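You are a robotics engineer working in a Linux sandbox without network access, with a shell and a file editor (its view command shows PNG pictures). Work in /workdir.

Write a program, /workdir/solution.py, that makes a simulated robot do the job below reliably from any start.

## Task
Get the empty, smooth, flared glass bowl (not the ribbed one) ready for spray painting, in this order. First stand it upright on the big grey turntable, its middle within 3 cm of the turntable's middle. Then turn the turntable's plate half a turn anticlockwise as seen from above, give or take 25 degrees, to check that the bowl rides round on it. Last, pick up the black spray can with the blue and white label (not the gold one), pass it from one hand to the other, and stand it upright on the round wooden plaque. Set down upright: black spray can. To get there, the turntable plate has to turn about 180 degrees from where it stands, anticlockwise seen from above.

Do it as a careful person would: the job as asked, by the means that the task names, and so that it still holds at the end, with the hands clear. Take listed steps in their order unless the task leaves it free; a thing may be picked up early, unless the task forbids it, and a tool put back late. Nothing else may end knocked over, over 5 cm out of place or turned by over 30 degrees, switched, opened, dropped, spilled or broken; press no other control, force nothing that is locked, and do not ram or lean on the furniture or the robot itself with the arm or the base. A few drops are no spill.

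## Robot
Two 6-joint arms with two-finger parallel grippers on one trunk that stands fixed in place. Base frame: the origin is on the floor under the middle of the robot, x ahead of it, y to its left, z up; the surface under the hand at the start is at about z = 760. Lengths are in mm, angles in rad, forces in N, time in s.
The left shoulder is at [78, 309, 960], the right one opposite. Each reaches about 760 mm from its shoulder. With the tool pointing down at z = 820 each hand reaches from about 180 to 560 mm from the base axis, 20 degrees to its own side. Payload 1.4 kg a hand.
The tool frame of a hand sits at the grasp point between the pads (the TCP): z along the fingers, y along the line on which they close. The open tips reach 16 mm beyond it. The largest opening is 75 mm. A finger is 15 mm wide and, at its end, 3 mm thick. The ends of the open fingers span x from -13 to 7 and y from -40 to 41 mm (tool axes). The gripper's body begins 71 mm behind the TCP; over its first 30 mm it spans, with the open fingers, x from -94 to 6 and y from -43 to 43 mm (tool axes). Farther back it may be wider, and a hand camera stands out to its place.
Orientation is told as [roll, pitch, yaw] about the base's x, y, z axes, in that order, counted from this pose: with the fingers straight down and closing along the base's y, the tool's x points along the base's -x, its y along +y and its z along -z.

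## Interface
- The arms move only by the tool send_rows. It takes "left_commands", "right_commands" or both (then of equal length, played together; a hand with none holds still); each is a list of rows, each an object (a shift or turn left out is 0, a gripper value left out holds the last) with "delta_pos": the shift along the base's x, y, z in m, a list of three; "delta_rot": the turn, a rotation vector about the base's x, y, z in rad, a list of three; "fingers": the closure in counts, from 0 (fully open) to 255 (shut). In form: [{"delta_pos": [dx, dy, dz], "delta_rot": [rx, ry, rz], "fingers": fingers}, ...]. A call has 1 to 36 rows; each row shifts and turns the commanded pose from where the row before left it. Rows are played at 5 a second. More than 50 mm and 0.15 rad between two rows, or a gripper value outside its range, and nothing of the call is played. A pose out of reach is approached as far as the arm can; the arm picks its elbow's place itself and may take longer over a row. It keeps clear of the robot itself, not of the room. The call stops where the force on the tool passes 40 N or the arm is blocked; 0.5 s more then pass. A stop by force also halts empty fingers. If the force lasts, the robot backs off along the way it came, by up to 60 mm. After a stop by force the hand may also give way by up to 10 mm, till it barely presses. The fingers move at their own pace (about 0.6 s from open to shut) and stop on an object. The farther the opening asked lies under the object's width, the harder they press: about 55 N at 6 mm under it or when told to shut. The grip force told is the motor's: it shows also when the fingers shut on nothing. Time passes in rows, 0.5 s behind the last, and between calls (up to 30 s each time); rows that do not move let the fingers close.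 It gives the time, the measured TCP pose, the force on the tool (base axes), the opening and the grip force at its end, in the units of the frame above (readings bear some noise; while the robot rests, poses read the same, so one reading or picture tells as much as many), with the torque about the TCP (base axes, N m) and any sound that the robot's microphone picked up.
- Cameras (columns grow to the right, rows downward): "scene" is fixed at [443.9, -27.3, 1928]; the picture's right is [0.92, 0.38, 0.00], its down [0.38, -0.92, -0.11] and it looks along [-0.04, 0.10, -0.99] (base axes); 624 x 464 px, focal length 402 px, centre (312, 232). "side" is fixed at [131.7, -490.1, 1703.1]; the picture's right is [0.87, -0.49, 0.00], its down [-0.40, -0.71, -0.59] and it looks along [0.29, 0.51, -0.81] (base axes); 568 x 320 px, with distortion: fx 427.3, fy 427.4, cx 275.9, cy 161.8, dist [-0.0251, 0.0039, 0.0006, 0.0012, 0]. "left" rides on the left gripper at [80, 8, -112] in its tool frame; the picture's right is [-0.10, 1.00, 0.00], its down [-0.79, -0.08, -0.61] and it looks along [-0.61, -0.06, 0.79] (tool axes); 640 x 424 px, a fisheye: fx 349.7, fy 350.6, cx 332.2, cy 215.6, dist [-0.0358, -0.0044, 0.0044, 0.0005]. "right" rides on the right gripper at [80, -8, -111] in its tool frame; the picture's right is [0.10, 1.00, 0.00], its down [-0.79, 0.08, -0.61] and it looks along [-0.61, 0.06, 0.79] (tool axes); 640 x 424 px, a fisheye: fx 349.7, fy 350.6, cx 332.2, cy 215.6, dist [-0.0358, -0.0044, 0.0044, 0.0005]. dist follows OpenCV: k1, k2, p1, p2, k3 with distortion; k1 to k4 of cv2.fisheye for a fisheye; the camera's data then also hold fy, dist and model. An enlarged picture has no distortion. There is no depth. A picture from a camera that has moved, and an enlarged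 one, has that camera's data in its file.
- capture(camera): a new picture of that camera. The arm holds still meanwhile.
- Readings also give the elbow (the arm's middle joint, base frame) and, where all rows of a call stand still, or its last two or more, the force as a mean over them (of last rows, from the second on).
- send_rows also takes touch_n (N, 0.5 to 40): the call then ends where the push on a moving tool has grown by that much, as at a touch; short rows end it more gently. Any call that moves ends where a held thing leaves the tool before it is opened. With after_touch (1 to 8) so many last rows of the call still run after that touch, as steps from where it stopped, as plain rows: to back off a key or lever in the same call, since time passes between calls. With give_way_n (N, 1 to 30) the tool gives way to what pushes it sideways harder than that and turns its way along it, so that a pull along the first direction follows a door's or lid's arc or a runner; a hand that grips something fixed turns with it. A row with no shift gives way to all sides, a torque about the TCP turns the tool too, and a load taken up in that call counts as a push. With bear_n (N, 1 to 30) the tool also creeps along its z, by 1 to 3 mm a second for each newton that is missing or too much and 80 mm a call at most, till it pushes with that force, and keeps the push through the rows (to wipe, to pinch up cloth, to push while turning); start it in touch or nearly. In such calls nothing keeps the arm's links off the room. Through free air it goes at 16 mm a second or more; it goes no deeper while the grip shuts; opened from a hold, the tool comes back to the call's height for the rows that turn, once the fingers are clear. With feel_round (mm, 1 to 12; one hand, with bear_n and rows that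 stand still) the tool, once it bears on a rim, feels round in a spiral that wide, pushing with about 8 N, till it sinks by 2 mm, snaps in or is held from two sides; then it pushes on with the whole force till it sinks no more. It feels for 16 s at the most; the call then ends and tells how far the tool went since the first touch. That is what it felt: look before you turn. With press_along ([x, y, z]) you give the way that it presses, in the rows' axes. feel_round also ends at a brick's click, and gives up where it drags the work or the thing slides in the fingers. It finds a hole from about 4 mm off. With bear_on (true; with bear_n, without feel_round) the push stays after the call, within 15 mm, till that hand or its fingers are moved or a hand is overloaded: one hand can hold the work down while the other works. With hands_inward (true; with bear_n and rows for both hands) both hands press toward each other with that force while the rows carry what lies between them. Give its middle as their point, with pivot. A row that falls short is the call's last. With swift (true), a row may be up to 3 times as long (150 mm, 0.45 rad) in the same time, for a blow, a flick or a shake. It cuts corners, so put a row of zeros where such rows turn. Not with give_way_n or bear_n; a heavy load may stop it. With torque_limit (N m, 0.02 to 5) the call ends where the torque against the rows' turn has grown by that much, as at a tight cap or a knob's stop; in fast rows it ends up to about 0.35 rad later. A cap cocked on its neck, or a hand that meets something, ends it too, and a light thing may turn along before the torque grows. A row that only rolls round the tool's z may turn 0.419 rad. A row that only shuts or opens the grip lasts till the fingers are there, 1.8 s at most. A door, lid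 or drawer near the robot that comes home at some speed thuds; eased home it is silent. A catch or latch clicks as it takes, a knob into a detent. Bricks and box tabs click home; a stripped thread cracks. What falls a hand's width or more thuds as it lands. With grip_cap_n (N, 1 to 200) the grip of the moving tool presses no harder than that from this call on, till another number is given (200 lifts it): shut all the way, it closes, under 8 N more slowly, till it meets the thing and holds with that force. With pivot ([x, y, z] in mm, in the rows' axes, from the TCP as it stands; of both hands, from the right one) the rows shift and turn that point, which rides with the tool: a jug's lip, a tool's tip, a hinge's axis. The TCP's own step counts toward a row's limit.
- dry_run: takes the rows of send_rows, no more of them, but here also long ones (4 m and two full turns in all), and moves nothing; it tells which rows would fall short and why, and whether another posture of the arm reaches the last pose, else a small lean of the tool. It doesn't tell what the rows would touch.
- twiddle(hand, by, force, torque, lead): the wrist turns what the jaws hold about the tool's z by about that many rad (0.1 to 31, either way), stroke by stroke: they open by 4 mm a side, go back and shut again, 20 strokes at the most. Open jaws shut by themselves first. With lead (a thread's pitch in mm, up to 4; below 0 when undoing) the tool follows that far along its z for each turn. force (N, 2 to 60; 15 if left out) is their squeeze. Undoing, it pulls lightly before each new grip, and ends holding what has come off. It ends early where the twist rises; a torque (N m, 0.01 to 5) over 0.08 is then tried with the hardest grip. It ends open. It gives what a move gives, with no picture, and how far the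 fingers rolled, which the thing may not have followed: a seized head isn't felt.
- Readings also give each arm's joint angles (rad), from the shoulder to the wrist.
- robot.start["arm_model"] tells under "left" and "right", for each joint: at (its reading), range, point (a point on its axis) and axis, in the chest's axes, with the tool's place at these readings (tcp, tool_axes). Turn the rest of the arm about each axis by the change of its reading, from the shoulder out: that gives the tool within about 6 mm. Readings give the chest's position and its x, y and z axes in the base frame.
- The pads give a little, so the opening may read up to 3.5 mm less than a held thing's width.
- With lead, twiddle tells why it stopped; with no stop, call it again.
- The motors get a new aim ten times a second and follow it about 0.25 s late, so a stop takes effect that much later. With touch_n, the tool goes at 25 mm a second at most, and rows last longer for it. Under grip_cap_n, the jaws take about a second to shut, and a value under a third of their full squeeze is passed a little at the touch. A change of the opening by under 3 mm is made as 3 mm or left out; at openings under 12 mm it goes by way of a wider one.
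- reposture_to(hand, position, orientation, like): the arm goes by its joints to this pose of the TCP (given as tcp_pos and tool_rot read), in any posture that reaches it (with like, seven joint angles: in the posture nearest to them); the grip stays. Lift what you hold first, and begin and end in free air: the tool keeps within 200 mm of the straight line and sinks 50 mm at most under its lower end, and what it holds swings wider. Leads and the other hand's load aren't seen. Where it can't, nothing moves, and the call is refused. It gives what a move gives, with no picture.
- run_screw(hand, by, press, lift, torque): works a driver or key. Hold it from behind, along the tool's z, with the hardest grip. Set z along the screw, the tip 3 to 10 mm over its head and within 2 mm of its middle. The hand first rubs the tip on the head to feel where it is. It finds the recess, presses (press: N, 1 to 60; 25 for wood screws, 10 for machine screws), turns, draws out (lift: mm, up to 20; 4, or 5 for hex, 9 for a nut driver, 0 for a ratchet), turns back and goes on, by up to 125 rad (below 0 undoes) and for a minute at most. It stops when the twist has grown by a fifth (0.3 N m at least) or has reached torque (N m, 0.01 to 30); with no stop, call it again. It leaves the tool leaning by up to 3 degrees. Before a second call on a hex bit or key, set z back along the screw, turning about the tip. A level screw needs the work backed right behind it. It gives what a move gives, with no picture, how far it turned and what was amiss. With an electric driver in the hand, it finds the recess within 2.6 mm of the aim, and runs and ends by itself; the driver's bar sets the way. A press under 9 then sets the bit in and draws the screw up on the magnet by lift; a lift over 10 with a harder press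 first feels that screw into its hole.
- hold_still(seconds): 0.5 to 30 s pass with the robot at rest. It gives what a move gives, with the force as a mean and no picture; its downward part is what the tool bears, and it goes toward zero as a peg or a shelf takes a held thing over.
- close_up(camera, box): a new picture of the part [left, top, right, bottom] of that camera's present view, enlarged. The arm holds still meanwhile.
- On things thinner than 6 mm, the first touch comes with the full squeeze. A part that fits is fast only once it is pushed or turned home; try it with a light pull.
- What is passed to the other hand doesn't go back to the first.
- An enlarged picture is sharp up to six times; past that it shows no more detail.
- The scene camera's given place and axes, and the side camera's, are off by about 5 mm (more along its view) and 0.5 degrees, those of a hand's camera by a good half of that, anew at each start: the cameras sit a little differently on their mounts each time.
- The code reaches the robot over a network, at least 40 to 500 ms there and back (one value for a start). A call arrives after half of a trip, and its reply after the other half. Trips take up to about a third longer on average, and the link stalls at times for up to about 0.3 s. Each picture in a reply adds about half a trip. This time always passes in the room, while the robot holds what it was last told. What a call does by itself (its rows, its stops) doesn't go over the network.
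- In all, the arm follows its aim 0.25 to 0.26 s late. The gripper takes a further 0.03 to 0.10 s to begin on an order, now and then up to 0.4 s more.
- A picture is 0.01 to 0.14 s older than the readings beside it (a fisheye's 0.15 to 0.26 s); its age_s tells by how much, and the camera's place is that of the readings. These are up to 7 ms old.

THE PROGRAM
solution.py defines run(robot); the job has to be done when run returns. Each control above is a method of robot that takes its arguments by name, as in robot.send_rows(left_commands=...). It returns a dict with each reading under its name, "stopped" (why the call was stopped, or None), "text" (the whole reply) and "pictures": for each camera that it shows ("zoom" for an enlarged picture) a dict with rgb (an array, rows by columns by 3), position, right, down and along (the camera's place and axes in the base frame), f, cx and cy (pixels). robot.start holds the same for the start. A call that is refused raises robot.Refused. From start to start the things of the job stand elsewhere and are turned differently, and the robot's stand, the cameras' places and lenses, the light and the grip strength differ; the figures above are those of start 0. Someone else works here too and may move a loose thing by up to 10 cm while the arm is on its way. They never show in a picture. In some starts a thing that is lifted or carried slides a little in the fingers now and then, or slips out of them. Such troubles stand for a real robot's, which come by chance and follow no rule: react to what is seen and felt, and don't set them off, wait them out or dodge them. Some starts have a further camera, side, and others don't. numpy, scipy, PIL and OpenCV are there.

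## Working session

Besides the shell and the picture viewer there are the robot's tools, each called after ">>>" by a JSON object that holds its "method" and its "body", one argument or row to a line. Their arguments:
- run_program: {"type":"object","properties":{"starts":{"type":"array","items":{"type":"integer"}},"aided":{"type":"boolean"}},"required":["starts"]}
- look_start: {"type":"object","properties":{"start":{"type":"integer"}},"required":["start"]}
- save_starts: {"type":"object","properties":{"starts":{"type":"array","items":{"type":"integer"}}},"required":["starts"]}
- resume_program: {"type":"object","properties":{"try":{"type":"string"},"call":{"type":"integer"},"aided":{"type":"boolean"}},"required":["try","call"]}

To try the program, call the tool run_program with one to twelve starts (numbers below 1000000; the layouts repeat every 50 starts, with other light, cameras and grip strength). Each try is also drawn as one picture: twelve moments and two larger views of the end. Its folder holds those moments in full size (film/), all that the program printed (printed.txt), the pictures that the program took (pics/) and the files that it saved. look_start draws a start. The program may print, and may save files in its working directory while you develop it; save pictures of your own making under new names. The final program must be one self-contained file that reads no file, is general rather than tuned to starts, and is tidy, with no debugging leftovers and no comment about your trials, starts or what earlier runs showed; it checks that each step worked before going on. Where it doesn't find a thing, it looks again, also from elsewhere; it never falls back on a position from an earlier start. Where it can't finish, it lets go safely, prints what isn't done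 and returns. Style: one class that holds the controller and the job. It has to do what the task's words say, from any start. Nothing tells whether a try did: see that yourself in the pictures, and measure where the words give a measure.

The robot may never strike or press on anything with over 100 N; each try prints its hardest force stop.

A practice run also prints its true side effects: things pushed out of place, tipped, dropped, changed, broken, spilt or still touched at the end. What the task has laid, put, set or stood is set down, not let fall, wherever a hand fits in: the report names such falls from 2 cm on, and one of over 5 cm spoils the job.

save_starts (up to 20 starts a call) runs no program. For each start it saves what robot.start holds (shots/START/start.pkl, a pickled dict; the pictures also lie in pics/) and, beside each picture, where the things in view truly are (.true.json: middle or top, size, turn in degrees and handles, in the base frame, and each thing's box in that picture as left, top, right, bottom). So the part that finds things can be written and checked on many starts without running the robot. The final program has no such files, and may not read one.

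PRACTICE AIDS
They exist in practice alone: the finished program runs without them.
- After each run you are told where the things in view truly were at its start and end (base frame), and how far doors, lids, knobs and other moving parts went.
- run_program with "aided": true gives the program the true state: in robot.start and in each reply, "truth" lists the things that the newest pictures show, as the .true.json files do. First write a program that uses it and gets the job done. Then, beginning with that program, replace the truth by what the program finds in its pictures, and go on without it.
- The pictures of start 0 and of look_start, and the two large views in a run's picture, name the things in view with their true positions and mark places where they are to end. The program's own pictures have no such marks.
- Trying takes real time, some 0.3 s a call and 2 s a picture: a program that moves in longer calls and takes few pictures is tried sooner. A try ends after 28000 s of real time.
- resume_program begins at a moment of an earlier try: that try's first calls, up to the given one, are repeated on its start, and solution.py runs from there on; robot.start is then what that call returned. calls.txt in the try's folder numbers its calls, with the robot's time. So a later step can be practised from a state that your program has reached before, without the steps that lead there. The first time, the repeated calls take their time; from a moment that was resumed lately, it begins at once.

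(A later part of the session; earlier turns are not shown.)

```bash
cd /workdir/dev; cat src/00_head.py src/10_kin.py src/20_move.py
```

```text
"""Stands the flared glass bowl on the turntable, turns the plate half a turn, then passes the
black spray can from hand to hand and stands it on the wooden plaque.

Lengths are in mm and angles in rad. A pose is a 4 x 4 matrix in the base frame. A thing's pose
has its origin in the middle of its foot and z along its axis.
"""
import itertools

import cv2
import numpy as np
from numpy import pi, radians
from numpy.linalg import inv, norm
from scipy.ndimage import maximum_filter
from scipy.spatial import Delaunay
from scipy.spatial.distance import cdist
from scipy.spatial.transform import Rotation

# The robot.
SIDE = {"left": 1.0, "right": -1.0}
OTHER = {"left": "right", "right": "left"}
SHOULDER = {hand: np.array([60.0, 300 * side, 960.0]) for hand, side in SIDE.items()}
UPPER_ARM, FOREARM, FOREARM_BEND = 264.0, 252.2, 0.2402
WRIST, HAND, TCP_OFFSET = 73.8, 166.4, 44.1
JOINT_LOW = np.array([-2.58, -1.53, 0.42, -1.536, -1.45, -2.059])
JOINT_HIGH = np.array([2.58, 2.05, 3.05, 1.536, 1.45, 2.059])
SLAB_MIDDLE, SLAB_HALF = np.array([41.5, 0.0, 826.5]), np.array([121.5, 430.0, 33.5])
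FINGERS_DOWN = np.diag([-1.0, 1.0, -1.0, 1.0])
OPEN_GAP = 75.0
LARGE_LEAD = 0.115  # a call counts as blocked if it ends with the tool turned much more than this from its command
COMPLIANCE = np.array([10.0, 10.5, 9.0, 78.0, 80.0, 70.0]) * 1e-6  # rad per N mm
FRICTION = np.array([3.0, 8.0, 5.0, 4.0, 4.0, 4.0]) * 1e-3  # the lead at which a joint starts to move

# The things.
TABLE = 760.0
PLATE_TOP, PLATE_R = 786.0, 119.0
PLAQUE_TOP, PLAQUE_R = 772.0, 60.0
BOWL_R, BOWL_FOOT_R, BOWL_H, BOWL_FLARE = 88.5, 38.5, 92.5, radians(38)
RIBBED_R, RIBBED_H = 104.0, 87.0
CAN_R, CAN_H, CAN_SHOULDER, CAN_LABEL = 33.0, 227.0, 171.0, 165.0
HEAD_X, HEAD_Y = (-31.0, 19.0), 17.0
TRIGGER = np.array([(-30, 0, 204, 9), (-35, 0, 192, 9), (-39, 0, 182, 8)], float)
FOOT_R = {"plate": 100.0, "plaque": 40.0, "bowl": 40.0, "ribbed": 50.0, "can": 15.0}
BLACK_LEVELS = (0.66, 0.52)  # the brightest black as a share of the table's brightness, in light and in shadow
WORK = ("plate", "can", "plaque", "bowl")

# The handling.
WEIGHT = {"bowl": 4.7, "can": 5.5}
CENTRE_HEIGHT = {"bowl": 40.0, "can": 105.0}
PLAY = np.array([6.0, 2.5, 6.0, 0.03, 0.03, 0.025])  # how far a load shifts and turns in the fingers, in tool axes
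PRESS = 4.0
CARRY_HEIGHT = {"bowl": 24.0, "can": 30.0}
OPENING = {"bowl": 56.0, "can": OPEN_GAP}
STANDOFF = {"bowl": 75.0, "can": 60.0}
ROAM = 350.0  # how far an arm may go beyond the area between the shoulders and the job's things
STRAY = 200.0  # how far from its last place a thing that does not roll is looked for
ROUNDS = 20
STEP = 14.0
TURNS = np.arange(24) * pi / 12

UP = np.array([0.0, 0.0, 1.0])


def unit(v):
    return v / (norm(v, axis=-1, keepdims=True) + 1e-12)


def wrap(angle):
    return (angle + pi) % (2 * pi) - pi


def vec(*parts):
    return np.stack(np.broadcast_arrays(*parts), -1).astype(float)


def spaced(a, b):
    """Points from a to b, at most a step apart."""
    return np.linspace(a, b, int(norm(b - a) / STEP) + 2)


def pose(place=(0, 0, 0), turn=(0, 0, 0)):
    """Poses from places and rotation vectors."""
    place, turn = np.broadcast_arrays(np.asarray(place, float), np.asarray(turn, float))
    T = np.zeros(place.shape[:-1] + (4, 4))
    T[..., :3, :3] = Rotation.from_rotvec(turn.reshape(-1, 3).copy()).as_matrix().reshape(T[..., :3, :3].shape)
    T[..., :3, 3], T[..., 3, 3] = place, 1
    return T


def spin(angle):
    return pose(turn=vec(0, 0, angle))


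def tool(place, heading, tilt, roll):
    """A tool pose that leans from straight down toward a heading and rolls about its fingers."""
    return pose(place) @ spin(heading) @ pose(turn=vec(0, -tilt, 0)) @ FINGERS_DOWN @ spin(roll)


def carry(T, points):
    """Points given in the frames T, in the base frame."""
    return np.asarray(points, float) @ np.swapaxes(T[..., :3, :3], -1, -2) + T[..., None, :3, 3]


def nudge(T, twist):
    """T shifted by twist[:3] and turned about its own origin by twist[3:], in base axes."""
    twist = np.asarray(twist, float)
    moved = pose(turn=twist[..., 3:]) @ T
    moved[..., :3, 3] = T[..., :3, 3] + twist[..., :3]
    return moved


def between(A, B):
    """The twist that nudges A to B."""
    R = B[..., :3, :3] @ np.swapaxes(A[..., :3, :3], -1, -2)
    turn = Rotation.from_matrix(R.reshape(-1, 3, 3)).as_rotvec().reshape(R.shape[:-1])
    return np.concatenate([B[..., :3, 3] - A[..., :3, 3], turn], -1)


def raised(T, height):
    return pose(vec(0, 0, height)) @ T


def backed(T, distance):
    return T @ pose(vec(0, 0, -distance))


def lean(T):
    return float(np.arccos(np.clip(T[2, 2], -1, 1)))


def tipped(T):
    return lean(T) > 0.08


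def lies(T):
    return lean(T) > 0.5


def heading_of(T):
    return np.arctan2(T[..., 1, 0], T[..., 0, 0])


def upright(place, T):
    """The pose at a place that is level and heads like T."""
    return pose(place) @ spin(heading_of(T))


class Setback(Exception):
    """A step did not go as planned: look again and start it over."""


class Job:
    """The controller and the job."""

    def __init__(self, robot):
        self.robot = robot
        self.now = robot.start
        self.rng = np.random.default_rng(0)
        self.command = {hand: self.reading(hand) for hand in SIDE}
        self.sightings = {hand: [] for hand in SIDE}
        self.mount = {}
        self.things = {}
        self.footing = np.zeros((0, 2))
        self.held = {hand: None for hand in SIDE}
        self.slab = SLAB_MIDDLE.copy()
        self.engaged = {hand: None for hand in SIDE}
        self.failed_grasps = {hand: [] for hand in SIDE}
        self.burden = {hand: 0.0 for hand in SIDE}
        self.overview = self.first_tick = self.giver = self.receiver = None
        self.turned = 0.0

    # ------------------------------------------------------------------ the arms

    @staticmethod
    def chain(hand, joints):
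        """The tool pose, and a point on each joint's axis with that axis."""
        yaw, shoulder, elbow, pitch, swing, roll = np.moveaxis(np.asarray(joints, float), -1, 0)
        out, across = vec(np.cos(yaw), np.sin(yaw), 0), vec(-np.sin(yaw), np.cos(yaw), 0)

        def link(angle):
            return np.sin(angle)[..., None] * out + np.cos(angle)[..., None] * UP

        base = SHOULDER[hand] + 0 * out
        at_shoulder = base + 20 * out
        at_elbow = at_shoulder + UPPER_ARM * link(shoulder)
        at_wrist = at_elbow + FOREARM * link(shoulder + elbow - FOREARM_BEND)
        ahead, hinge = link(shoulder + elbow + pitch), link(shoulder + elbow + pitch + pi / 2)
        at_hand = at_wrist + WRIST * ahead
        z = np.cos(swing)[..., None] * ahead + np.sin(swing)[..., None] * across
        x = np.cos(roll)[..., None] * hinge + np.sin(roll)[..., None] * np.cross(z, hinge)
        T = np.zeros(yaw.shape + (4, 4))
        T[..., :3, :] = np.stack([x, np.cross(z, x), z, at_hand + HAND * z + TCP_OFFSET * x], -1)
        T[..., 3, 3] = 1
        points = np.stack([base, at_shoulder, at_elbow, at_wrist, at_hand, at_hand], -2)
        return T, points, np.stack([UP + 0 * out, across, across, across, -hinge, z], -2)

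    @staticmethod
    def joints(hand, T):
        """The joint angles for tool poses; the elbow's is under its range where they are too far."""
        x, z = T[..., :3, 0], T[..., :3, 2]
        centre = T[..., :3, 3] - HAND * z - TCP_OFFSET * x - SHOULDER[hand]
        yaw = np.arctan2(centre[..., 1], centre[..., 0])
        c, s = np.cos(yaw), np.sin(yaw)
        swing = np.arcsin(np.clip(c * z[..., 1] - s * z[..., 0], -1, 1))
        total = (np.arctan2(c * z[..., 0] + s * z[..., 1], z[..., 2]) + 0.5) % (2 * pi) - 0.5
        u = norm(centre[..., :2], axis=-1) - 20 - WRIST * np.sin(total)
        v = centre[..., 2] - WRIST * np.cos(total)
        cosine = (u * u + v * v - UPPER_ARM ** 2 - FOREARM ** 2) / (2 * UPPER_ARM * FOREARM)
        bend = np.arccos(np.clip(cosine, -1, 1))
        shoulder = np.arctan2(u, v) - np.arctan2(FOREARM * np.sin(bend), UPPER_ARM + FOREARM * np.cos(bend))
        elbow = bend + FOREARM_BEND
        hinge = vec(np.cos(total) * c, np.cos(total) * s, -np.sin(total))
        roll = np.arctan2((x * np.cross(z, hinge)).sum(-1), (x * hinge).sum(-1))
        return vec(yaw, shoulder, elbow, total - shoulder - elbow, swing, roll)

    def reading(self, hand):
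        turn = Rotation.from_euler("xyz", self.now[hand + "_tool_rot"]).as_rotvec()
        return pose(self.now[hand + "_tcp_pos"], turn) @ FINGERS_DOWN

    def gap(self, hand):
        return self.now[hand + "_grip_width"]

    def grips(self, hand):
        return self.now[hand + "_gripper_force"] > 5 and self.gap(hand) > 1

    def error_basis(self, hand, joints):
        """How joint offsets and a shift of the scene's frame, one sigma each, move the tool."""
        T, points, axes = self.chain(hand, joints)
        by_joint = np.concatenate([np.cross(axes, T[..., None, :3, 3] - points), axes], -1)
        by_joint = np.swapaxes(by_joint, -1, -2) * radians([1.0, 2.5, 3.0, 4.0, 2.0, 2.5])
        by_frame = np.broadcast_to(np.eye(6)[:, :3] * [9, 9, 4], by_joint.shape[:-1] + (3,))
        return np.concatenate([by_joint, by_frame], -1)

    def error(self, hand, read, with_spread=False):
        """The twist from tool poses as read to the true ones: a Gaussian process over the sightings."""
        joints = self.joints(hand, read).reshape(-1, 6)

        def covariance(a, b):
            shared = np.einsum("aik,bjk->aibj", self.error_basis(hand, a), self.error_basis(hand, b))
            apart = cdist(a * [2, 2, 2, 1, 1, 0.5], b * [2, 2, 2, 1, 1, 0.5], "sqeuclidean")
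            local = np.einsum("ab,ij->aibj", np.exp(-apart / 1.5), np.diag([4.0] * 3 + [0.012] * 3) ** 2)
            return (shared + local).reshape(6 * len(a), 6 * len(b))

        twist = np.zeros(joints.size)
        spread = covariance(joints, joints) if with_spread else None
        if self.sightings[hand]:
            seen, twists, noises = map(np.array, zip(*self.sightings[hand]))
            among = covariance(seen, seen)
            for i, noise in enumerate(noises):
                stale = np.diag([2.5] * 3 + [0.006] * 3) ** 2 * (i < len(noises) - 1)
                among[6 * i:6 * i + 6, 6 * i:6 * i + 6] += noise + stale
            cross = covariance(joints, seen)
            twist = cross @ np.linalg.solve(among, twists.ravel())
            if with_spread:
                spread -= cross @ np.linalg.solve(among, cross.T)
        twist = twist.reshape(read.shape[:-2] + (6,))
        return (twist, spread) if with_spread else twist

    def where(self, hand):
        """The best guess of the tool's true pose."""
        read = self.reading(hand)
        return nudge(read, self.error(hand, read))

    def as_read(self, hand, T):
        """What the readings show when the tool truly is at T."""
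        read = T
        for _ in range(2):
            read = nudge(T, -self.error(hand, read))
        return read

    # ------------------------------------------------------------------ room to move

    @staticmethod
    def gripper_balls(gap):
        """The gripper as balls (x, y, z, radius) in the tool frame."""
        finger = np.array([(0, 1.5, 12, 5), (-3, 3, 3, 7), (-1, 5, -9, 7), (-14, 5, -8, 7), (-3, 9, -24, 10),
                           (-18, 9, -22, 10), (-32, 9, -24, 9), (-6, 15, -43, 14), (-28, 15, -42, 14),
                           (-52, 14, -46, 13), (-6, 17, -58, 14), (-32, 17, -58, 14), (-58, 15, -60, 14),
                           (-84, 13, -60, 14)]) + [0, gap / 2, 0, 0]
        palm = [(x, y, -76, 15) for x in (-8, -32, -56, -84) for y in (-33, -11, 11, 33)]
        body = [(-84, 0, -98, 18)] + [(-44, 0, z, 32) for z in (-105, -135, -165, -190)]
        camera = [(5, 0, -123, 10), (30, 0, -123, 10), (55, 0, -123, 12), (88, 0, -122, 22)]
        return np.vstack([finger, finger * [1, -1, 1, 1], palm, body, camera])

    @staticmethod
    def thing_balls(name):
        """A thing that is carried, as balls in its own frame."""
        def hoop(radius, height, size, count):
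            turns = np.arange(count) * 2 * pi / count
            return vec(radius * np.cos(turns), radius * np.sin(turns), height, size)

        if name == "can":
            return np.vstack([vec(0, 0, [33, 60, 90, 120, 150, 171, 200], CAN_R), hoop(24, 9, 9, 8)])
        return np.vstack([hoop(28, 12, 12, 8), hoop(45, 55, 22, 10), hoop(73, 80, 20, 12)])

    def balls(self, hand, T, gap=OPEN_GAP, load=None):
        """Middles and radii of the balls that cover an arm at the tool poses T, with its load."""
        _, points, axes = self.chain(hand, self.joints(hand, T))
        shoulder, elbow, wrist, centre = (points[..., i, :] for i in (1, 2, 3, 4))
        above = np.cross(wrist - elbow, axes[..., 2, :]) / FOREARM
        arm = [(centre + 62 * axes[..., 4, :], 44), ((centre + wrist) / 2 + 30 * axes[..., 4, :], 42), (wrist, 46)]
        arm += [(elbow + t * (wrist - elbow) + k * above, r) for t, k, r in
                ((0, 0, 48), (0.1, 35, 46), (0.3, 40, 38), (0.48, 32, 36), (0.66, 22, 36), (0.84, 10, 38))]
        arm += [(shoulder + t * (elbow - shoulder), 38) for t in (0.15, 0.35, 0.55, 0.75)]
        local = self.gripper_balls(gap)
        if load:
            thing = self.thing_balls(load[0])
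            local = np.vstack([local, np.c_[carry(load[1], thing[:, :3]), thing[:, 3]]])
        middles = np.concatenate([carry(T, local[:, :3]), np.stack([p for p, _ in arm], -2)], -2)
        return middles, np.r_[local[:, 3], [r for _, r in arm]]

    def arm_balls(self, hand):
        """The balls that cover an arm and its load where they are now."""
        return self.balls(hand, self.where(hand), self.gap(hand), self.held[hand])

    def posts(self, ignore=()):
        """What stands on the table, as upright cylinders (x, y, radius, bottom, top)."""
        shapes = {"plate": [(PLATE_R + 1, -26, 0)], "plaque": [(PLAQUE_R, 0, 12)],
                  "bowl": [(52, 0, 32), (68, 32, 62), (80, 62, 80), (91, 80, 94)],
                  "ribbed": [(85, 0, 40), (RIBBED_R + 4, 40, 90)], "can": [(CAN_R, 0, CAN_H)]}
        posts = []
        carried = [load[0] for load in self.held.values() if load]
        for name, T in self.things.items():
            if name in ignore or name in carried:
                continue
            if name == "can" and lies(T):
                posts += [(x, y, CAN_R + 3, TABLE, z + CAN_R) for x, y, z in carry(T, self.thing_balls(name)[:7, :3])]
            else:
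                for r, low, high in shapes[name]:
                    x, y, z = carry(T, [(low + high) / 2 * UP])[0]
                    half = (high - low) / 2 + r * np.sin(lean(T))
                    posts.append((x, y, r, z - half, z + half))
        return posts

    def clearance(self, middles, radii, ignore=()):
        """How far balls are from the table, the robot's stand, the things on the table and the unknown room around.

        Till all the job's things are found, something as tall as the can may stand anywhere on the table."""
        x, y, z = np.moveaxis(middles, -1, 0)
        apart = np.minimum(norm(np.maximum(np.abs(middles - self.slab) - SLAB_HALF, 0), axis=-1), np.hypot(x, y) - 50)
        if all(name in self.things for name in WORK):
            ways = vec(np.cos(TURNS), np.sin(TURNS), 0).T
            area = np.array([*SHOULDER.values(), *(self.things[name][:3, 3] for name in WORK)])
            apart = np.minimum(apart, ROAM - (middles @ ways - (area @ ways).max(0)).max(-1))
        else:
            behind_table = self.slab[0] + SLAB_HALF[0] - x
            apart = np.minimum(apart, np.hypot(np.maximum(behind_table, 0), np.maximum(z - TABLE - CAN_H, 0)))
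        if "table" not in ignore:
            apart = np.minimum(apart, z - TABLE)
        for px, py, r, low, high in self.posts(ignore):
            out, over = np.hypot(x - px, y - py) - r, np.maximum(z - high, low - z)
            apart = np.minimum(apart, np.hypot(np.maximum(out, 0), np.maximum(over, 0)))
        return (apart - radii).min(-1)

    def leeway(self, hand, T):
        """How far tool poses are from the ends of the arm's joints and of its reach, roughly in mm."""
        joints = self.joints(hand, T)
        stretch = (UPPER_ARM + FOREARM) * (0.996 - np.cos((joints[..., 2] - FOREARM_BEND) / 2))
        return np.minimum(200 * np.minimum(joints - JOINT_LOW, JOINT_HIGH - joints).min(-1), stretch)

    def room(self, hand, T, gap=OPEN_GAP, load=None, ignore=(), other=None):
        """The room (mm) that tool poses leave to obstacles, the joints' ends and, counted half, the other arm."""
        flat = T.reshape(-1, 4, 4)
        room = np.full(len(flat), -50.0)
        solved = norm(self.chain(hand, self.joints(hand, flat))[0] - flat, axis=(1, 2)) < 25
        within = np.flatnonzero(solved & (self.leeway(hand, flat) > -30))
        theirs, sizes = other or self.arm_balls(OTHER[hand])
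        for near in np.array_split(within, len(within) // 1000 + 1)[:len(within)]:
            middles, radii = self.balls(hand, flat[near], gap, load)
            camera = len(self.gripper_balls(gap)) - 1
            own = norm(middles[:, -7:] - middles[:, camera, None], axis=-1) - radii[-7:] - radii[camera]
            rooms = [self.leeway(hand, self.as_read(hand, flat[near])), self.clearance(middles, radii, ignore),
                     own.min(-1)]
            if "arm" not in ignore:
                apart = (cdist(middles.reshape(-1, 3), theirs) - sizes).min(-1).reshape(len(middles), -1)
                rooms.append((apart - radii).min(-1) / 2)
            room[near] = np.min(rooms, 0)
        return room.reshape(T.shape[:-2])

    def route(self, hand, ends, poses_of, scale, bounds, want, **room):
        """Tool poses along a clear way between two parameter vectors, or None."""
        ends, bounds = np.array(ends) * scale, np.array(bounds) * scale
        at_ends = self.room(hand, poses_of(ends / scale), **room)
        for share, rounds in ((1, 30), (0.6, 90)):
            def clear(points):
                away = norm(points[..., None, :] - ends, axis=-1)
                need = np.minimum((at_ends - 3 + 0.2 * share * away).min(-1), share * want)
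                return self.room(hand, poses_of(points / scale), **room) >= need

            way = ends if clear(spaced(*ends)).all() else self.grow_way(ends, bounds, clear, rounds)
            if way is not None:
                return poses_of(self.shortened(self.shortened(way[::-1], clear)[::-1], clear) / scale)
        return None

    def grow_way(self, ends, bounds, clear, rounds):
        """Grows a tree of clear steps from each end till they meet. Returns the points on the way, or None."""
        trees = [[end[None]] for end in ends]
        for turn in range(rounds):
            ours, theirs = trees[turn % 2], trees[1 - turn % 2]
            tips, far = (np.array([branch[-1] for branch in tree]) for tree in (ours, theirs))
            sought = np.r_[self.rng.choice(np.argsort(cdist(far, tips).min(1))[:8], 2), self.rng.choice(len(far), 3)]
            scatter = self.rng.normal(size=(15, len(ends[0]))) * self.rng.choice([25, 70, 200], (15, 1))
            aims = np.vstack([far[sought], np.clip(self.rng.choice(tips, 15) + scatter, *bounds)])
            nearest = cdist(aims, tips).argmin(1)
            legs = aims - tips[nearest]
            shares = np.minimum(STEP * np.arange(1, 13) / (norm(legs, axis=1, keepdims=True) + 1e-6), 1)
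            points = tips[nearest, None] + shares[..., None] * legs[:, None]
            for i, count in enumerate(clear(points).cumprod(1).sum(1)):
                if count:
                    ours.append(np.vstack([ours[nearest[i]], points[i, :min(count, (shares[i] < 1).sum() + 1)]]))
                    if i < len(sought) and shares[i, count - 1] == 1:
                        return np.vstack([ours[-1], theirs[sought[i]][::-1]])[::1 - 2 * (turn % 2)]
        return None

    @staticmethod
    def shortened(way, clear):
        """A way with its detours cut by clear straight legs."""
        legs, i = [way[:1]], 0
        while i < len(way) - 1:
            for j in np.unique(np.linspace(i + 1, len(way) - 1, 10).astype(int))[::-1]:
                if j == i + 1 or clear(spaced(way[i], way[j])).all():
                    legs.append(spaced(way[i], way[j])[1:])
                    i = j
                    break
        return np.vstack(legs)

    def free_route(self, hand, goal, want=28, start=None, **room):
        """A way to a tool pose from a start, or from where the hand is, laid out in the joints' space."""
        ends = [self.joints(hand, T) for T in (self.where(hand) if start is None else start, goal)]
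        return self.route(hand, ends, lambda joints: self.chain(hand, joints)[0],
                          np.array([450.0, 450, 350, 220, 200, 110]), (JOINT_LOW, JOINT_HIGH), want, **room)

    def level_route(self, hand, load, start, goal, want=20, **room):
        """A way between two tool poses, low if possible, that only shifts the load and turns it about the vertical."""
        first, last = start @ load[1], goal @ load[1]
        turn = wrap(heading_of(last) - heading_of(first))
        angles = (turn, turn - np.copysign(2 * pi, turn)) if abs(turn) > 1.8 else (turn,)
        low, high = sorted((first[2, 3], last[2, 3]))

        def poses_of(q):
            return pose(q[..., :3]) @ spin(q[..., 3]) @ pose(-first[:3, 3]) @ start

        for headroom, angle in itertools.product((10, 200), angles):
            ends = np.r_[first[:3, 3], 0], np.r_[last[:3, 3], angle]
            bounds = [150, -800, low, -7], [900, 800, high + headroom, 7]
            way = self.route(hand, ends, poses_of, np.array([1.0, 1, 2.5, 170]), bounds, want, load=load, **room)
            if way is not None:
                return way
        return None

    # ------------------------------------------------------------------ moving

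    def send(self, hand, targets, fingers=None):
        """Plays commanded poses as rows, up to one that falls short. A stop or a lost load is a setback."""
        rows, poses = [], [self.command[hand]]
        for target in targets:
            step = between(poses[-1], target)
            count = int(max(norm(step[:3]) / 45, norm(step[3:]) / 0.14)) + 1
            row = {"delta_pos": (step[:3] / count / 1000).tolist(), "delta_rot": (step[3:] / count).tolist()}
            rows += [row] * count
            poses += list(nudge(poses[-1], np.linspace(0, 1, count + 1)[1:, None] * step))
        if fingers is not None:
            rows[0] = {**rows[0], "fingers": fingers}
        for first in range(0, len(rows), 36):
            try:
                self.now = self.robot.send_rows(**{hand + "_commands": rows[first:first + 36]})
            except self.robot.Refused as refusal:
                raise Setback(f"a move was refused: {refusal}") from None
            if self.now["stopped"]:
                self.command[hand], self.burden[hand] = self.reading(hand), 0.0
                raise Setback(f"the {hand} arm was stopped: {self.now['stopped']}")
            self.command[hand] = poses[min(first + 36, len(rows))]
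            for holder, load in self.held.items():
                if load and not self.grips(holder):
                    raise Setback(f"the {load[0]} has slipped out of the {holder} hand")
            if "out of reach" in self.now["text"]:
                joints = self.joints(hand, self.reading(hand))
                self.command[hand] = self.chain(hand, joints + self.sag(hand, joints, self.burden[hand]))[0]
                return

    def sag(self, hand, joints, burden):
        """The lead that the soft joints need to bear so many N of load, or below 0 to press the tips down."""
        T, points, axes = self.chain(hand, joints)
        load = self.held[hand]
        at = carry(T @ load[1], [CENTRE_HEIGHT[load[0]] * UP]) if load else carry(T, [16 * UP])
        return COMPLIANCE * np.cross(axes, at - points)[..., 2] * np.asarray(burden)[..., None]

    def drive(self, hand, targets, burden=None):
        """Makes the readings pass through these poses, leading the joints by their sag and friction."""
        while len(targets) > 34:
            self.drive(hand, targets[:30])
            targets = targets[30:]
        here = self.joints(hand, self.reading(hand))
        lead = self.joints(hand, self.command[hand]) - here - self.sag(hand, here, self.burden[hand])
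        friction = np.clip(lead, -FRICTION, FRICTION)
        burdens = np.linspace(self.burden[hand], self.burden[hand] if burden is None else burden, len(targets) + 1)
        joints = self.joints(hand, targets)
        steps = np.diff(joints, axis=0, prepend=here[None])
        unexplained = (lead - friction) * np.exp(-np.cumsum(norm(steps, axis=1)) / 0.8)[:, None]
        sags = self.sag(hand, joints, burdens[1:])
        commands = joints + sags + unexplained
        for command, step in zip(commands, steps):
            friction = np.clip(friction + 6 * step, -FRICTION, FRICTION)
            command += friction
        if norm(between(targets[-1], self.chain(hand, commands[-1])[0])[3:]) > LARGE_LEAD:
            resting_on_friction = commands[-1] - friction - 0.6 * FRICTION * np.sign(sags[-1])
            commands = np.vstack([commands, commands[-1], resting_on_friction])
        self.burden[hand] = burdens[-1]
        self.send(hand, self.chain(hand, np.clip(commands, JOINT_LOW - 0.04 * (JOINT_LOW > 0), JOINT_HIGH))[0])
        if norm(between(self.reading(hand), targets[-1]) / ([32] * 3 + [0.2] * 3)) > 1:
            raise Setback(f"the {hand} arm is held back")

    @staticmethod
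    def paced(way, speed):
        """The poses of a way, spaced evenly at so many mm a row, with a soft start and end."""
        steps = between(way[:-1], way[1:])
        size = np.maximum(norm(steps[:, :3], axis=-1), 280 * norm(steps[:, 3:], axis=-1)) + 1e-6
        along = np.r_[0, np.cumsum(size)]
        count = int(along[-1] / speed) + 1
        shares = np.r_[0.35, 0.7, np.ones(count), 0.7, 0.45, 0.2] if count > 2 else np.ones(count)
        marks = np.cumsum(shares) / shares.sum() * along[-1]
        i = np.clip(np.searchsorted(along, marks) - 1, 0, len(size) - 1)
        return nudge(way[i], steps[i] * ((marks - along[i]) / size[i])[:, None])

    def follow(self, hand, way, speed):
        """Moves the tool along true poses that begin about where it is."""
        if way is None:
            raise Setback(f"there is no clear way for the {hand} arm")
        self.drive(hand, self.paced(self.as_read(hand, way), speed))

    def anchor(self, hand, shift, turn):
        """Takes the reading of an empty hand at rest for its command, if the two are implausibly far apart."""
        if norm(between(self.reading(hand), self.command[hand]) / ([shift] * 3 + [turn] * 3)) > 1:
            self.command[hand] = self.reading(hand)

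    def travel(self, hand, goal, **room):
        """Moves an empty hand round whatever is in its way."""
        self.anchor(hand, 30, 0.12)
        self.follow(hand, self.free_route(hand, goal, gap=self.gap(hand), **room), 32)

    def glide(self, hand, goal, speed):
        """Moves the tool straight to a true pose."""
        here = self.where(hand)
        self.follow(hand, nudge(here, np.linspace(0, 1, 8)[:, None] * between(here, goal)), speed)

    def settle(self, hand, goal, within, speed=8, tries=3):
        """Glides to a true pose, again where the tool comes to rest too far off."""
        for _ in range(tries):
            miss = between(self.where(hand), goal)
            if norm(miss[:3]) < within and norm(miss[3:]) < within / 100:
                return
            self.glide(hand, goal, speed)

    def bear(self, hand, burden):
        """Eases to another burden without moving."""
        self.drive(hand, np.repeat(self.reading(hand)[None], 5, 0), burden)

    def relax(self, hand):
        """Eases the command to where the tool is, so that it neither bears nor presses. Returns how far it sinks."""
        before, command = self.reading(hand), self.command[hand]
        self.burden[hand] = 0.0
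        self.send(hand, nudge(command, np.linspace(0.2, 1, 5)[:, None] * between(command, before)))
        return before[2, 3] - self.reading(hand)[2, 3]

    def pause(self, hand, rows, fingers=None):
        self.send(hand, np.repeat(self.command[hand][None], rows, 0), fingers)

    def set_gap(self, hand, gap):
        if gap == 0 or abs(gap - self.gap(hand)) > 3:
            self.pause(hand, 5, round(255 * (1 - gap / OPEN_GAP)))

    def rise(self, hand):
        """Lifts a hand from where it starts by leaning the whole arm back."""
        joints = self.joints(hand, self.where(hand)) - np.linspace(0, 0.35, 10)[:, None] * np.eye(6)[1]
        self.follow(hand, self.chain(hand, joints)[0], 25)

    def park(self, hand):
        """Folds an arm out to its side, clear of the table and of the scene camera's view."""
        goal = self.chain(hand, [1.25 * SIDE[hand], -0.35, 1.65, 1.25, 0, 0])[0]
        if not self.things and self.where(hand)[2, 3] < TABLE + CAN_H + 60:
            self.rise(hand)
        if norm(self.where(hand)[:3, 3] - goal[:3, 3]) > 40:
            self.travel(hand, goal)
            self.anchor(hand, 11, 0.045)
```

```bash
cd /workdir/dev; cat src/30_vision.py src/40_scene.py
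```

```text
    # ------------------------------------------------------------------ pictures

    @staticmethod
    def picture(raw, camera=None):
        """A picture with its camera's pose (x to the right, y down, z along the view)."""
        if camera is None:
            camera = np.eye(4)
            camera[:3] = np.array([raw["right"], raw["down"], raw["along"], raw["position"]]).T
            camera[:3, :3] = Rotation.from_matrix(camera[:3, :3]).as_matrix()
        return {**raw, "camera": camera, "eye": camera[:3, 3]}

    @staticmethod
    def project(pic, points):
        x, y, z = np.moveaxis((points - pic["eye"]) @ pic["camera"][:3, :3], -1, 0)
        if pic.get("model") == "fisheye":
            r = np.hypot(x, y) + 1e-9
            angle = np.minimum(np.arctan2(r, z), 1.45)
            k = angle * np.polyval(np.r_[pic["dist"][::-1], 1], angle * angle) / r
        else:
            k = 1 / np.maximum(z, 1.0)
        return vec(pic["cx"] + pic["f"] * k * x, pic["cy"] + pic.get("fy", pic["f"]) * k * y)

    @staticmethod
    def sample(image, pixels, outside=0.0):
        """An image's values at pixel places."""
        flat = (pixels - 0.5).astype(np.float32).reshape(-1, 2)
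        padded = np.resize(flat, (len(flat) // 1024 + 1, 1024, 2))
        values = cv2.remap(image, padded, None, cv2.INTER_LINEAR, borderValue=(outside,) * 4)
        return values.reshape((-1,) + image.shape[2:])[:len(flat)].reshape(pixels.shape[:-1] + image.shape[2:])

    @staticmethod
    def edges(rgb, hidden=None):
        """Thin edges, weak and strong alike, as unit vectors of twice their direction."""
        r, g, b = np.moveaxis(cv2.GaussianBlur(rgb.astype(np.float32), (0, 0), 1.0), -1, 0)
        channels = np.dstack([22 * np.sqrt((r + g + b) / 3 + 8), 1.2 * (r - b), 1.2 * g - 0.6 * (r + b)])
        gx, gy = (cv2.Sobel(channels, cv2.CV_32F, i, 1 - i) / 8 for i in (1, 0))
        c, s = (gx * gx - gy * gy).sum(-1), 2 * (gx * gy).sum(-1)
        energy, angle = np.hypot(c, s) + 1e-6, np.arctan2(s, c) / 2
        v, u = np.indices(energy.shape, dtype=np.float32)
        ahead, behind = (cv2.remap(energy, u + k * np.cos(angle), v + k * np.sin(angle), cv2.INTER_LINEAR,
                                   borderMode=cv2.BORDER_REPLICATE) for k in (1, -1))
        weight = ((energy >= ahead) & (energy > behind)) / (energy + max(1.0, 6 * np.percentile(energy, 40)))
        if hidden is not None:
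            weight[hidden] = 0
        return np.dstack([weight * c, weight * s]).astype(np.float32)

    # An outline has a row for each point: its place, its tangent and a sideways offset in the view.

    @staticmethod
    def ring(radius, height, count, offset=0.0):
        turns = np.arange(count) * 2 * pi / count
        c, s = np.cos(turns), np.sin(turns)
        return vec(radius * c, radius * s, height, -s, c, 0, offset)

    @staticmethod
    def polyline(corners, spacing):
        parts = []
        for a, b in zip(np.array(corners, float), np.array(corners[1:], float)):
            count = int(norm(b - a) / spacing) + 1
            shares = (np.arange(count)[:, None] + 0.5) / count
            parts.append(np.c_[a + shares * (b - a), np.tile(np.r_[unit(b - a), 0], (count, 1))])
        return np.vstack(parts)

    def outline(self, name, T, eye):
        """The edges that a thing at the pose T shows to an eye."""
        eye = carry(inv(T), [eye])[0]

        def facing(ring, least=0.0):
            return ring[(unit(ring[:, :3] * [1, 1, 0]) * unit(eye - ring[:, :3])).sum(-1) > least]

        if name == "plate":
            parts = [self.ring(PLATE_R - 0.5, 0, 110), facing(self.ring(PLATE_R + 1, -9, 110), 0.15)]
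        elif name == "plaque":
            parts = [self.ring(PLAQUE_R - 7, 12, 30), facing(self.ring(PLAQUE_R, 6, 60), -0.35)]
        elif name in ("bowl", "ribbed"):
            size = (BOWL_R, BOWL_H) if name == "bowl" else (RIBBED_R, RIBBED_H)
            parts = [self.ring(*size, 100, offset) for offset in (-1.5, 1.5)]
        else:
            parts = [facing(self.ring(CAN_R, height, 50), 0.08) for height in (2, CAN_LABEL)]
            view = eye - CAN_SHOULDER * UP
            sine = min(CAN_R / norm(view), 0.99)
            ball = self.ring(CAN_R * np.sqrt(1 - sine ** 2), CAN_R * sine, 50)
            ball = self.moved(ball, tool(CAN_SHOULDER * UP, np.arctan2(view[1], view[0]), np.arccos(-unit(view)[2]), 0))
            parts.append(ball[(ball[:, 2] > CAN_SHOULDER) & (ball[:, 2] < CAN_SHOULDER + 26)])
            if norm(eye[:2]) > CAN_R + 2:
                for turn in np.arctan2(eye[1], eye[0]) + np.array([-1, 1]) * np.arccos(CAN_R / norm(eye[:2])):
                    side = CAN_R * vec(np.cos(turn), np.sin(turn), 0)
                    parts.append(self.polyline([side + 5 * UP, side + CAN_SHOULDER * UP], 5))
            top = self.polyline(vec(np.take(HEAD_X, [0, 1, 1, 0, 0]), HEAD_Y * np.r_[-1, -1, 1, 1, -1], CAN_H - 1), 3)
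            near = (np.cross(top[:, 3:6], UP) * (eye - top[:, :3])).sum(-1) > 0
            past = norm(np.cross(unit(top[:, :3] - eye), view), axis=-1) > CAN_R
            parts.append(top[(near | (eye[2] > CAN_H)) & (past | (eye[2] > CAN_SHOULDER))])
        return self.moved(np.vstack(parts), T)

    @staticmethod
    def moved(outline, T):
        return np.c_[carry(T, outline[:, :3]), outline[:, 3:6] @ T[:3, :3].T, outline[:, 6]]

    def drawn(self, pic, outline, pivot, twists):
        """Pixels, normals and pixels per mm of an outline that is moved about a pivot by each twist."""
        T = pose(pivot + twists[:, :3], twists[:, 3:])
        points = carry(T, outline[:, :3] - pivot)
        pixels = self.project(pic, points)
        tangent = self.project(pic, carry(T, outline[:, :3] + outline[:, 3:6] - pivot)) - pixels
        normal = unit(tangent)[..., ::-1] * [1, -1]
        pixels += normal * (outline[:, 6] * pic["f"] / norm(points - pic["eye"], axis=-1))[..., None]
        return pixels, normal, norm(tangent, axis=-1)

    def agreement(self, field, pixels, normal):
        """How well the edges at these pixels run across the normals, and how strong they are."""
        c, s = np.moveaxis(self.sample(field, pixels), -1, 0)
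        nx, ny = np.moveaxis(normal, -1, 0)
        return c * (nx * nx - ny * ny) + 2 * s * nx * ny, np.hypot(c, s)

    def align(self, pic, outline, pivot, spread, seeds=1500):
        """Lays an outline on a picture's edges by a twist about a pivot, of this prior covariance.

        Returns the twist, its information matrix, and for each point whether it found an edge
        (nan where it is out of sight)."""
        root = np.linalg.cholesky(spread)
        spacing = np.median(norm(np.diff(outline[:, :3], axis=0), axis=1))
        open_view = (~pic["hidden"]).astype(np.float32)
        pixels, _, scale = self.drawn(pic, outline, pivot, np.zeros((1, 6)))
        weight = np.minimum(scale[0] * spacing / 12, 1) * (self.sample(open_view, pixels[0]) > 0.9)
        every = max(1, len(outline) // 130)
        z = self.rng.normal(size=(seeds, 6))
        pixels, normal, _ = self.drawn(pic, outline[::every], pivot, z @ root.T)
        broad = self.agreement(10 * cv2.GaussianBlur(pic["edges"], (0, 0), 4), pixels, normal)[0]
        z = np.vstack([z[np.argsort(0.25 * (z * z).sum(1) - every * broad @ weight[::every])[:6]], np.zeros(6)])
        fine = 1.75 * cv2.GaussianBlur(pic["edges"], (0, 0), 0.7)
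        for reach in (6, 5, 4, 4, 3, 3, 2.5, 2, 2, 1.5, 1.5, 1.2, 1.2):
            offsets, step = np.linspace(-2.5 * reach, 2.5 * reach, int(5 * reach) + 3, retstep=True)
            pixels, normal, _ = self.drawn(pic, outline, pivot, z @ root.T)
            across, strength = self.agreement(fine, pixels[:, :, None] + offsets[:, None] * normal[:, :, None],
                                              normal[:, :, None])
            response = 4 * np.maximum(across - 0.75 * strength, 0) * np.exp(-0.5 * (offsets / reach) ** 2) * step
            total = response.sum(-1)
            trust = total / (total + 0.3) * weight / reach ** 2
            slopes = np.stack([((self.drawn(pic, outline, pivot, z @ root.T + 0.01 * column)[0] - pixels)
                                * normal).sum(-1) / 0.01 for column in root.T], -1)
            information = np.einsum("mni,mn,mnj->mij", slopes, trust, slopes)
            pull = np.einsum("mni,mn->mi", slopes, trust * (response @ offsets) / (total + 1e-6)) - z
            z = z + np.linalg.solve(information + np.eye(6), pull[..., None])[..., 0]
        found = np.minimum(total / 0.9, 1)
        best = np.argmax(found @ weight - 0.5 * (z * z).sum(1))
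        shown = self.sample(open_view, pixels[best]) > 0.9
        return z[best] @ root.T, inv(root).T @ information[best] @ inv(root), np.where(shown, found[best], np.nan)

    @staticmethod
    def support(found):
        """The share of an outline's visible points that lie on edges; 0 when too few are visible."""
        shown = ~np.isnan(found)
        return float(found[shown].mean()) if shown.sum() >= max(12, 0.15 * len(found)) else 0.0

    # ------------------------------------------------------------------ the hand cameras

    def fit_mount(self, hand, raw):
        """Finds how a hand's camera sits on its mount from the open fingers in its picture."""
        pic = self.picture(raw, inv(self.reading(hand)) @ self.picture(raw)["camera"])
        pic["edges"], pic["hidden"] = self.edges(raw["rgb"]), np.zeros(raw["rgb"].shape[:2], bool)
        finger = np.array([(-33, 37.5, -24), (-15, 37.5, 1), (-2, 37.5, 15), (6, 40, 15), (6, 45, -10), (6, 61, -48)])
        outline = np.vstack([self.polyline(finger * [1, side, 1], 2.5) for side in (1, -1)])
        twist, _, found = self.align(pic, outline, pic["eye"], np.diag([2.0] * 3 + [0.004] * 3) ** 2, 300)
        self.mount[hand] = nudge(pic["camera"], -twist * (self.support(found) > 0.4))

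    def hand_picture(self, hand):
        """A new picture from a hand's camera, with the hand's own gripper masked."""
        self.pause(hand, 1)
        T = self.where(hand)
        pic = self.picture(self.robot.capture(camera=hand)["pictures"][hand], T @ self.mount[hand])
        g = self.gap(hand) / 2
        finger = np.array([(6, g, 16), (-6, g, 16), (6, g + 3, 16), (6, g + 10, -20), (6, g + 26, -50),
                           (6, g + 26, -70), (6, g, -70), (-50, g, -40), (-97, g, -55), (-97, g + 26, -60)])
        palm = list(itertools.product((8, -97), (-48, 0, 48), (-62, -90)))
        own = np.zeros(pic["rgb"].shape[:2], np.uint8)
        for part in (finger, finger * [1, -1, 1], palm):
            cv2.fillConvexPoly(own, cv2.convexHull(self.project(pic, carry(T, part)).astype(np.int32)), 1)
        grey = pic["rgb"].mean(-1)
        dark = (cv2.dilate(own, np.ones((13, 13))) > 0) & (grey < 1.6 * np.median(grey[own > 0]) + 25)
        lens = norm(np.moveaxis(np.indices(grey.shape), 0, -1) - [pic["cy"], pic["cx"]], axis=-1) > 340
        pic["hidden"] = (cv2.dilate((own | dark).astype(np.uint8), np.ones((7, 7))) > 0) | lens
        pic["edges"] = self.edges(pic["rgb"], pic["hidden"])
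        pic["tool"] = T
        return pic

    def fit_tool(self, hand, pic, focus, spread, freedom):
        """The tool pose that fits a hand's picture, and most of all the focus, with its covariance and support."""
        carried = [load[0] for load in self.held.values() if load]
        names = [name for name in WORK if name in self.things and (name == focus or name not in carried)]
        outline, T = np.vstack([self.outline(name, self.things[name], pic["eye"]) for name in names]), pic["tool"]
        twist, information, found = self.align(pic, outline, T[:3, 3], 1.5 * freedom * spread)
        T, noise = nudge(T, -twist), inv(information + np.diag([0.02] * 3 + [5.0] * 3) ** 2)
        if focus:
            pic, slack = self.picture(pic, T @ self.mount[hand]), np.diag([5.0] * 3 + [0.012] * 3) ** 2
            twist, information, found = self.align(pic, self.outline(focus, self.things[focus], pic["eye"]), T[:3, 3],
                                                   freedom * (inv(inv(noise) + inv(spread)) + slack), 300)
            T, noise = nudge(T, -twist), inv(information + inv(noise + slack))
        return T, noise, self.support(found)

    def sight(self, hand, focus=None, at_most=60):
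        """Corrects a hand's pose by its camera, by at most so many mm. A fit that strays is redone with less freedom.

        Returns whether the focus, or else everything, was found about where it is thought to be."""
        pic, read = self.hand_picture(hand), self.reading(hand)
        spread = self.error(hand, read, True)[1] + np.diag([3.0] * 3 + [0.008] * 3) ** 2
        for freedom, least in ((1, 0.43 if focus else 0.3), (0.15, 0.5)):
            better, noise, support = self.fit_tool(hand, pic, focus, spread, freedom)
            change = between(pic["tool"], better)
            if support > least and norm(change[:3]) < at_most and change @ np.linalg.solve(spread + noise, change) < 30:
                noise += np.diag([0.7 if focus else 2.0] * 3 + [0.005] * 3) ** 2
                self.sightings[hand].append((self.joints(hand, read), between(read, better), noise))
                return True
        return False

    def sight_load(self, hand):
        """Measures how the held thing sits in the hand."""
        pic = self.hand_picture(hand)
        T, (name, before) = pic["tool"], self.held[hand]
        axes = np.kron(np.eye(2), T[:3, :3])
        seat = before
        for spread in (PLAY, PLAY / 3):
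            twist, _, found = self.align(pic, self.outline(name, T @ seat, pic["eye"]), T[:3, 3],
                                         axes @ np.diag(spread) ** 2 @ axes.T)
            seat = inv(T) @ nudge(T, twist) @ seat
        if self.support(found) > 0.3:
            idle_turn = wrap(heading_of(T @ before) - heading_of(T @ seat)) if name == "bowl" else 0
            self.held[hand] = (name, seat @ spin(idle_turn))

    def look_at(self, hand, places, unlike=None):
        """Takes a hand to a roomy pose from which its camera has a good view of these places."""
        joints = self.rng.uniform([-1.6, -0.5, 0.8, -0.5, -1.0, -1.7], [1.6, 1.1, 2.6, 1.4, 1.0, 1.7], (8000, 6))
        T = self.chain(hand, joints)[0]
        camera = T @ self.mount[hand]
        x, y, z = np.moveaxis(carry(inv(camera), places), -1, 0)
        shown = (z > 120) & (np.abs(x) < 0.7 * z) & (y < -0.08 * z) & (y > -0.5 * z)
        sights = unit(places - camera[:, None, :3, 3])
        worth = shown * np.clip(-sights[..., 2], 0, 0.75) * np.minimum(400 / norm(vec(x, y, z), axis=-1), 1.2)
        for middle, radius in zip(*self.arm_balls(OTHER[hand])):
            ahead = np.maximum(((places - middle) * sights).sum(-1, keepdims=True), 0)
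            worth *= np.where(norm(places - ahead * sights - middle, axis=-1) > radius + 15, 1, 0.7)
        worth = worth.sum(-1)
        if unlike is not None:
            worth *= np.minimum(norm(joints - self.joints(hand, unlike), axis=1) / 1.2, 1)
        best = np.argsort(-worth)[:400]
        best = best[(self.room(hand, T[best]) > 50) & (worth[best] > 0)]
        if not len(best):
            raise Setback(f"the {hand} hand finds no place to look from")
        self.travel(hand, T[best[0]], want=45)

    def calibrate(self, hand):
        """Lets a hand look over the table from two postures, to learn its joints' offsets."""
        marks = np.array([self.things[name][:3, 3] for name in WORK if name in self.things])
        for unlike in (False, True):
            self.look_at(hand, marks, self.where(hand) if unlike else None)
            self.sight(hand)

    # ------------------------------------------------------------------ the scene camera

    def scene_picture(self, raw=None, without_can=False):
        """A picture of the scene camera, whole or enlarged, with the robot and perhaps the can masked."""
        pic = self.picture(raw or self.robot.capture(camera="scene")["pictures"]["scene"])
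        robot = np.zeros(pic["rgb"].shape[:2], np.uint8)
        corners = self.slab + SLAB_HALF * np.array(list(itertools.product((-1, 1), repeat=3)))
        cv2.fillConvexPoly(robot, cv2.convexHull(self.project(pic, corners).astype(np.int32)), 1)
        balls = [(vec(0, 0, np.arange(880, 1500, 30)), np.full(21, 35))]
        balls += [self.balls(hand, self.where(hand), self.gap(hand)) for hand in SIDE]
        if without_can and "can" in self.things:
            holders = [hand for hand, load in self.held.items() if load and load[0] == "can"]
            can = self.load_pose(holders[0]) if holders else self.things["can"]
            balls.append((carry(can, vec(0, 0, np.arange(0, 201, 20))), np.full(11, CAN_R - 5)))
        for middles, radii in balls:
            sizes = (radii + 10) * pic["f"] / np.maximum((middles - pic["eye"]) @ pic["along"], 100)
            for (u, v), size in zip(self.project(pic, middles), sizes):
                cv2.circle(robot, (int(u), int(v)), int(size), 1, -1)
        pic["hidden"] = robot > 0
        pic["edges"] = self.edges(pic["rgb"], pic["hidden"])
        return pic

    def close_up(self, middle, radius, without_can=False):
        """An enlarged scene picture of a ball of space, or None where that is out of view."""
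        whole = self.picture(self.robot.start["pictures"]["scene"])
        centre, size = self.project(whole, middle), whole["rgb"].shape[1::-1]
        half = max(radius * whole["f"] / ((middle - whole["eye"]) @ whole["along"]), 36)
        low, high = np.maximum(centre - half, 0), np.minimum(centre + half, size)
        if (high - low).min() < 20:
            return None
        box = [int(value) for value in (*low, *high)]
        return self.scene_picture(self.robot.close_up(camera="scene", box=box)["pictures"]["zoom"], without_can)

    def ring_places(self, pic, name):
        """The likeliest places of a round thing in a whole scene picture, the best first."""
        radius, height, foot = {"plate": (PLATE_R, PLATE_TOP, PLATE_TOP), "plaque": (PLAQUE_R - 1, TABLE + 4, TABLE),
                                "bowl": (BOWL_R, TABLE + BOWL_H, TABLE),
                                "ribbed": (RIBBED_R, TABLE + RIBBED_H, TABLE)}[name]
        grid = vec(*np.meshgrid(np.arange(-20, 1100, 2.0), np.arange(-850, 850, 2.0)), height)
        pixels = self.project(pic, grid)
        rgb = self.sample(pic["rgb"], pixels)
        shown = self.sample((~pic["hidden"]).astype(np.float32), pixels) > 0.9
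        field = self.edges(rgb, cv2.dilate((~shown).astype(np.uint8), np.ones((5, 5))) > 0)
        dx, dy = np.meshgrid(*[np.arange(-140, 141, 2.0)] * 2)
        r, turn = np.hypot(dx, dy), np.arctan2(dy, dx)

        def mean(image, kernel):
            return cv2.filter2D(image.astype(np.float32), -1, kernel.astype(np.float32), borderType=cv2.BORDER_CONSTANT)

        band = np.exp(-0.5 * ((r - radius) / 3) ** 2) / (pi * radius)
        score = mean(field[..., 0], band * np.cos(2 * turn)) + mean(field[..., 1], band * np.sin(2 * turn))
        score /= np.maximum(mean(shown, band / band.sum()), 0.6)
        inner = (r < 0.8 * radius) / (r < 0.8 * radius).sum()
        seen = np.maximum(mean(shown, inner), 0.2)
        colour = rgb.astype(np.float32)
        tint = (colour[..., 0] - colour[..., 2]) / (colour.mean(-1) + 10)
        tint -= np.median(tint[shown & (grid[..., 0] > 450)])
        dark = colour.mean(-1) < 0.5 * np.median(colour.mean(-1)[shown & (grid[..., 0] > 450)])
        if name == "plaque":
            score *= np.clip(mean(tint * shown, inner) / seen / 0.1, 0, 1)
        elif name == "ribbed":
            score *= np.clip(0.5 + 5 * mean(dark * shown, inner) / seen, 0, 1)
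        else:
            score *= np.clip(1 - 4 * mean((dark | (tint > 0.15)) * shown, inner) / seen, 0, 1)
        return [(value, pose([*grid[i, j, :2], foot])) for value, i, j in self.peaks(score, 21, 3)]

    @staticmethod
    def peaks(score, width, count):
        places = np.argwhere((score == maximum_filter(score, width)) & (score > 0))
        return sorted(((float(score[tuple(place)]), *place) for place in places), reverse=True)[:count]

    def can_looks(self, pic, T):
        """How much a picture looks like the black can at each of the poses T: a black top on a light label."""
        if "black" not in pic:
            colour = cv2.GaussianBlur(pic["rgb"].astype(np.float32), (0, 0), 0.8)
            grey = colour.mean(-1) / np.percentile(colour.mean(-1)[~pic["hidden"]], 70)
            warm = (colour[..., 0] - colour[..., 2]) / (colour.mean(-1) + 20)
            warm -= np.median(warm[(grey > 0.9) & ~pic["hidden"]])
            neutral = np.clip((0.3 - np.abs(warm)) / 0.1, 0, 1)
            black = [np.where(pic["hidden"], 0.4, neutral * np.clip((level - grey) / 0.14, 0, 1))
                     for level in BLACK_LEVELS]
            pic["black"] = np.dstack(black).astype(np.float32)
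        view = unit(pic["eye"] - T[..., :3, 3] - CAN_SHOULDER * T[..., :3, 2])
        slant = (view * T[..., :3, 2]).sum(-1, keepdims=True)
        side = unit(np.cross(T[..., :3, 2], view))
        upward, front = np.cross(view, side), np.cross(side, T[..., :3, 2])
        turns = np.linspace(-1, 1, 7)[:, None]

        def blackness(height, radius, first, second, span):
            points = (T[..., :3, 3] + height * T[..., :3, 2])[..., None, :] + radius * (
                np.cos(span * turns) * first[..., None, :] + np.sin(span * turns) * side[..., None, :])
            return self.sample(pic["black"], self.project(pic, points + second[..., None, :]), 0.4).mean(-2)

        top = (blackness(CAN_SHOULDER + 4, 26, upward, 0 * view, 1.5) + blackness(CAN_H - 8, 11, upward, 0 * view, 2.7)
               + blackness(CAN_SHOULDER + 8, 28, front, 0 * view, 1.2)) / 3
        around = (blackness(CAN_SHOULDER, 44, side, 0 * view, 0) + blackness(CAN_SHOULDER, 44, -side, 0 * view, 0)
                  + blackness(CAN_H, 42, upward, 0 * view, 1.5) + blackness(110, CAN_R, front, 0 * view, 1.0)
                  + blackness(30, CAN_R + 4 * np.abs(slant[..., None, :]), front, 0 * view, 1.0)) / 5
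        return (top - around).max(-1)

    def can_places(self, pic):
        """The likeliest places of the upright can in a whole scene picture, the best first."""
        grid = pose(vec(*np.meshgrid(np.arange(180, 950, 6.0), np.arange(-650, 650, 6.0)), TABLE))
        return [(value, grid[i, j]) for value, i, j in self.peaks(self.can_looks(pic, grid), 13, 6)]

    def lying_can_places(self, pic):
        """The likeliest poses of a can that has fallen over, by its looks and its long straight sides."""
        grid = pose(vec(*np.meshgrid(np.arange(120, 850, 8.0), np.arange(-650, 650, 8.0)), TABLE + CAN_R))
        postures = spin(np.arange(48) * pi / 24) @ pose((-CAN_SHOULDER, 0, 0), (0, pi / 2, 0))
        sides = vec(0, [[-CAN_R], [CAN_R]], np.arange(10, CAN_SHOULDER, 20)).reshape(-1, 3)
        field, scores = 7 * cv2.GaussianBlur(pic["edges"], (0, 0), 2.5), []
        for posture in postures:
            pixels = self.project(pic, carry(grid @ posture, sides))
            normal = unit(pixels[..., 1:2, :] - pixels[..., :1, :])[..., ::-1] * [1, -1]
            straight = self.agreement(field, pixels, normal)[0].mean(-1)
            scores.append(self.can_looks(pic, grid @ posture) * np.clip(straight, 0, None))
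        best = np.argmax(scores, 0)
        return [(value, grid[i, j] @ postures[best[i, j]]) for value, i, j in self.peaks(np.max(scores, 0), 5, 4)]

    def tipped_bowl_places(self, pic):
        """The likeliest poses of a bowl that leans or lies on its side near where it was."""
        place = vec(*self.things["bowl"][:2, 3], TABLE)
        shifts = vec(*np.meshgrid(*[np.arange(-150, 151, 5.0)] * 2), 0, 0, 0, 0)
        postures = [pose(place + BOWL_FOOT_R * np.sin(tilt) * UP) @ spin(turn) @ pose(turn=(0, tilt, 0))
                    for tilt in radians([10, 20, 28, 60]) for turn in TURNS]
        rings = np.vstack([self.ring(BOWL_R, BOWL_H, 40), self.ring(BOWL_FOOT_R, 0, 20)])
        field, scores = 4 * cv2.GaussianBlur(pic["edges"], (0, 0), 1.5), []
        for posture in postures:
            pixels, normal, _ = self.drawn(pic, self.moved(rings, posture), place, shifts.reshape(-1, 6))
            scores.append(self.agreement(field, pixels, normal)[0].mean(-1).reshape(shifts.shape[:2]))
        peaks, best = self.peaks(np.max(scores, 0), 5, 4), np.argmax(scores, 0)
        return [(value, nudge(postures[best[i, j]], shifts[i, j])) for value, i, j in peaks]
```

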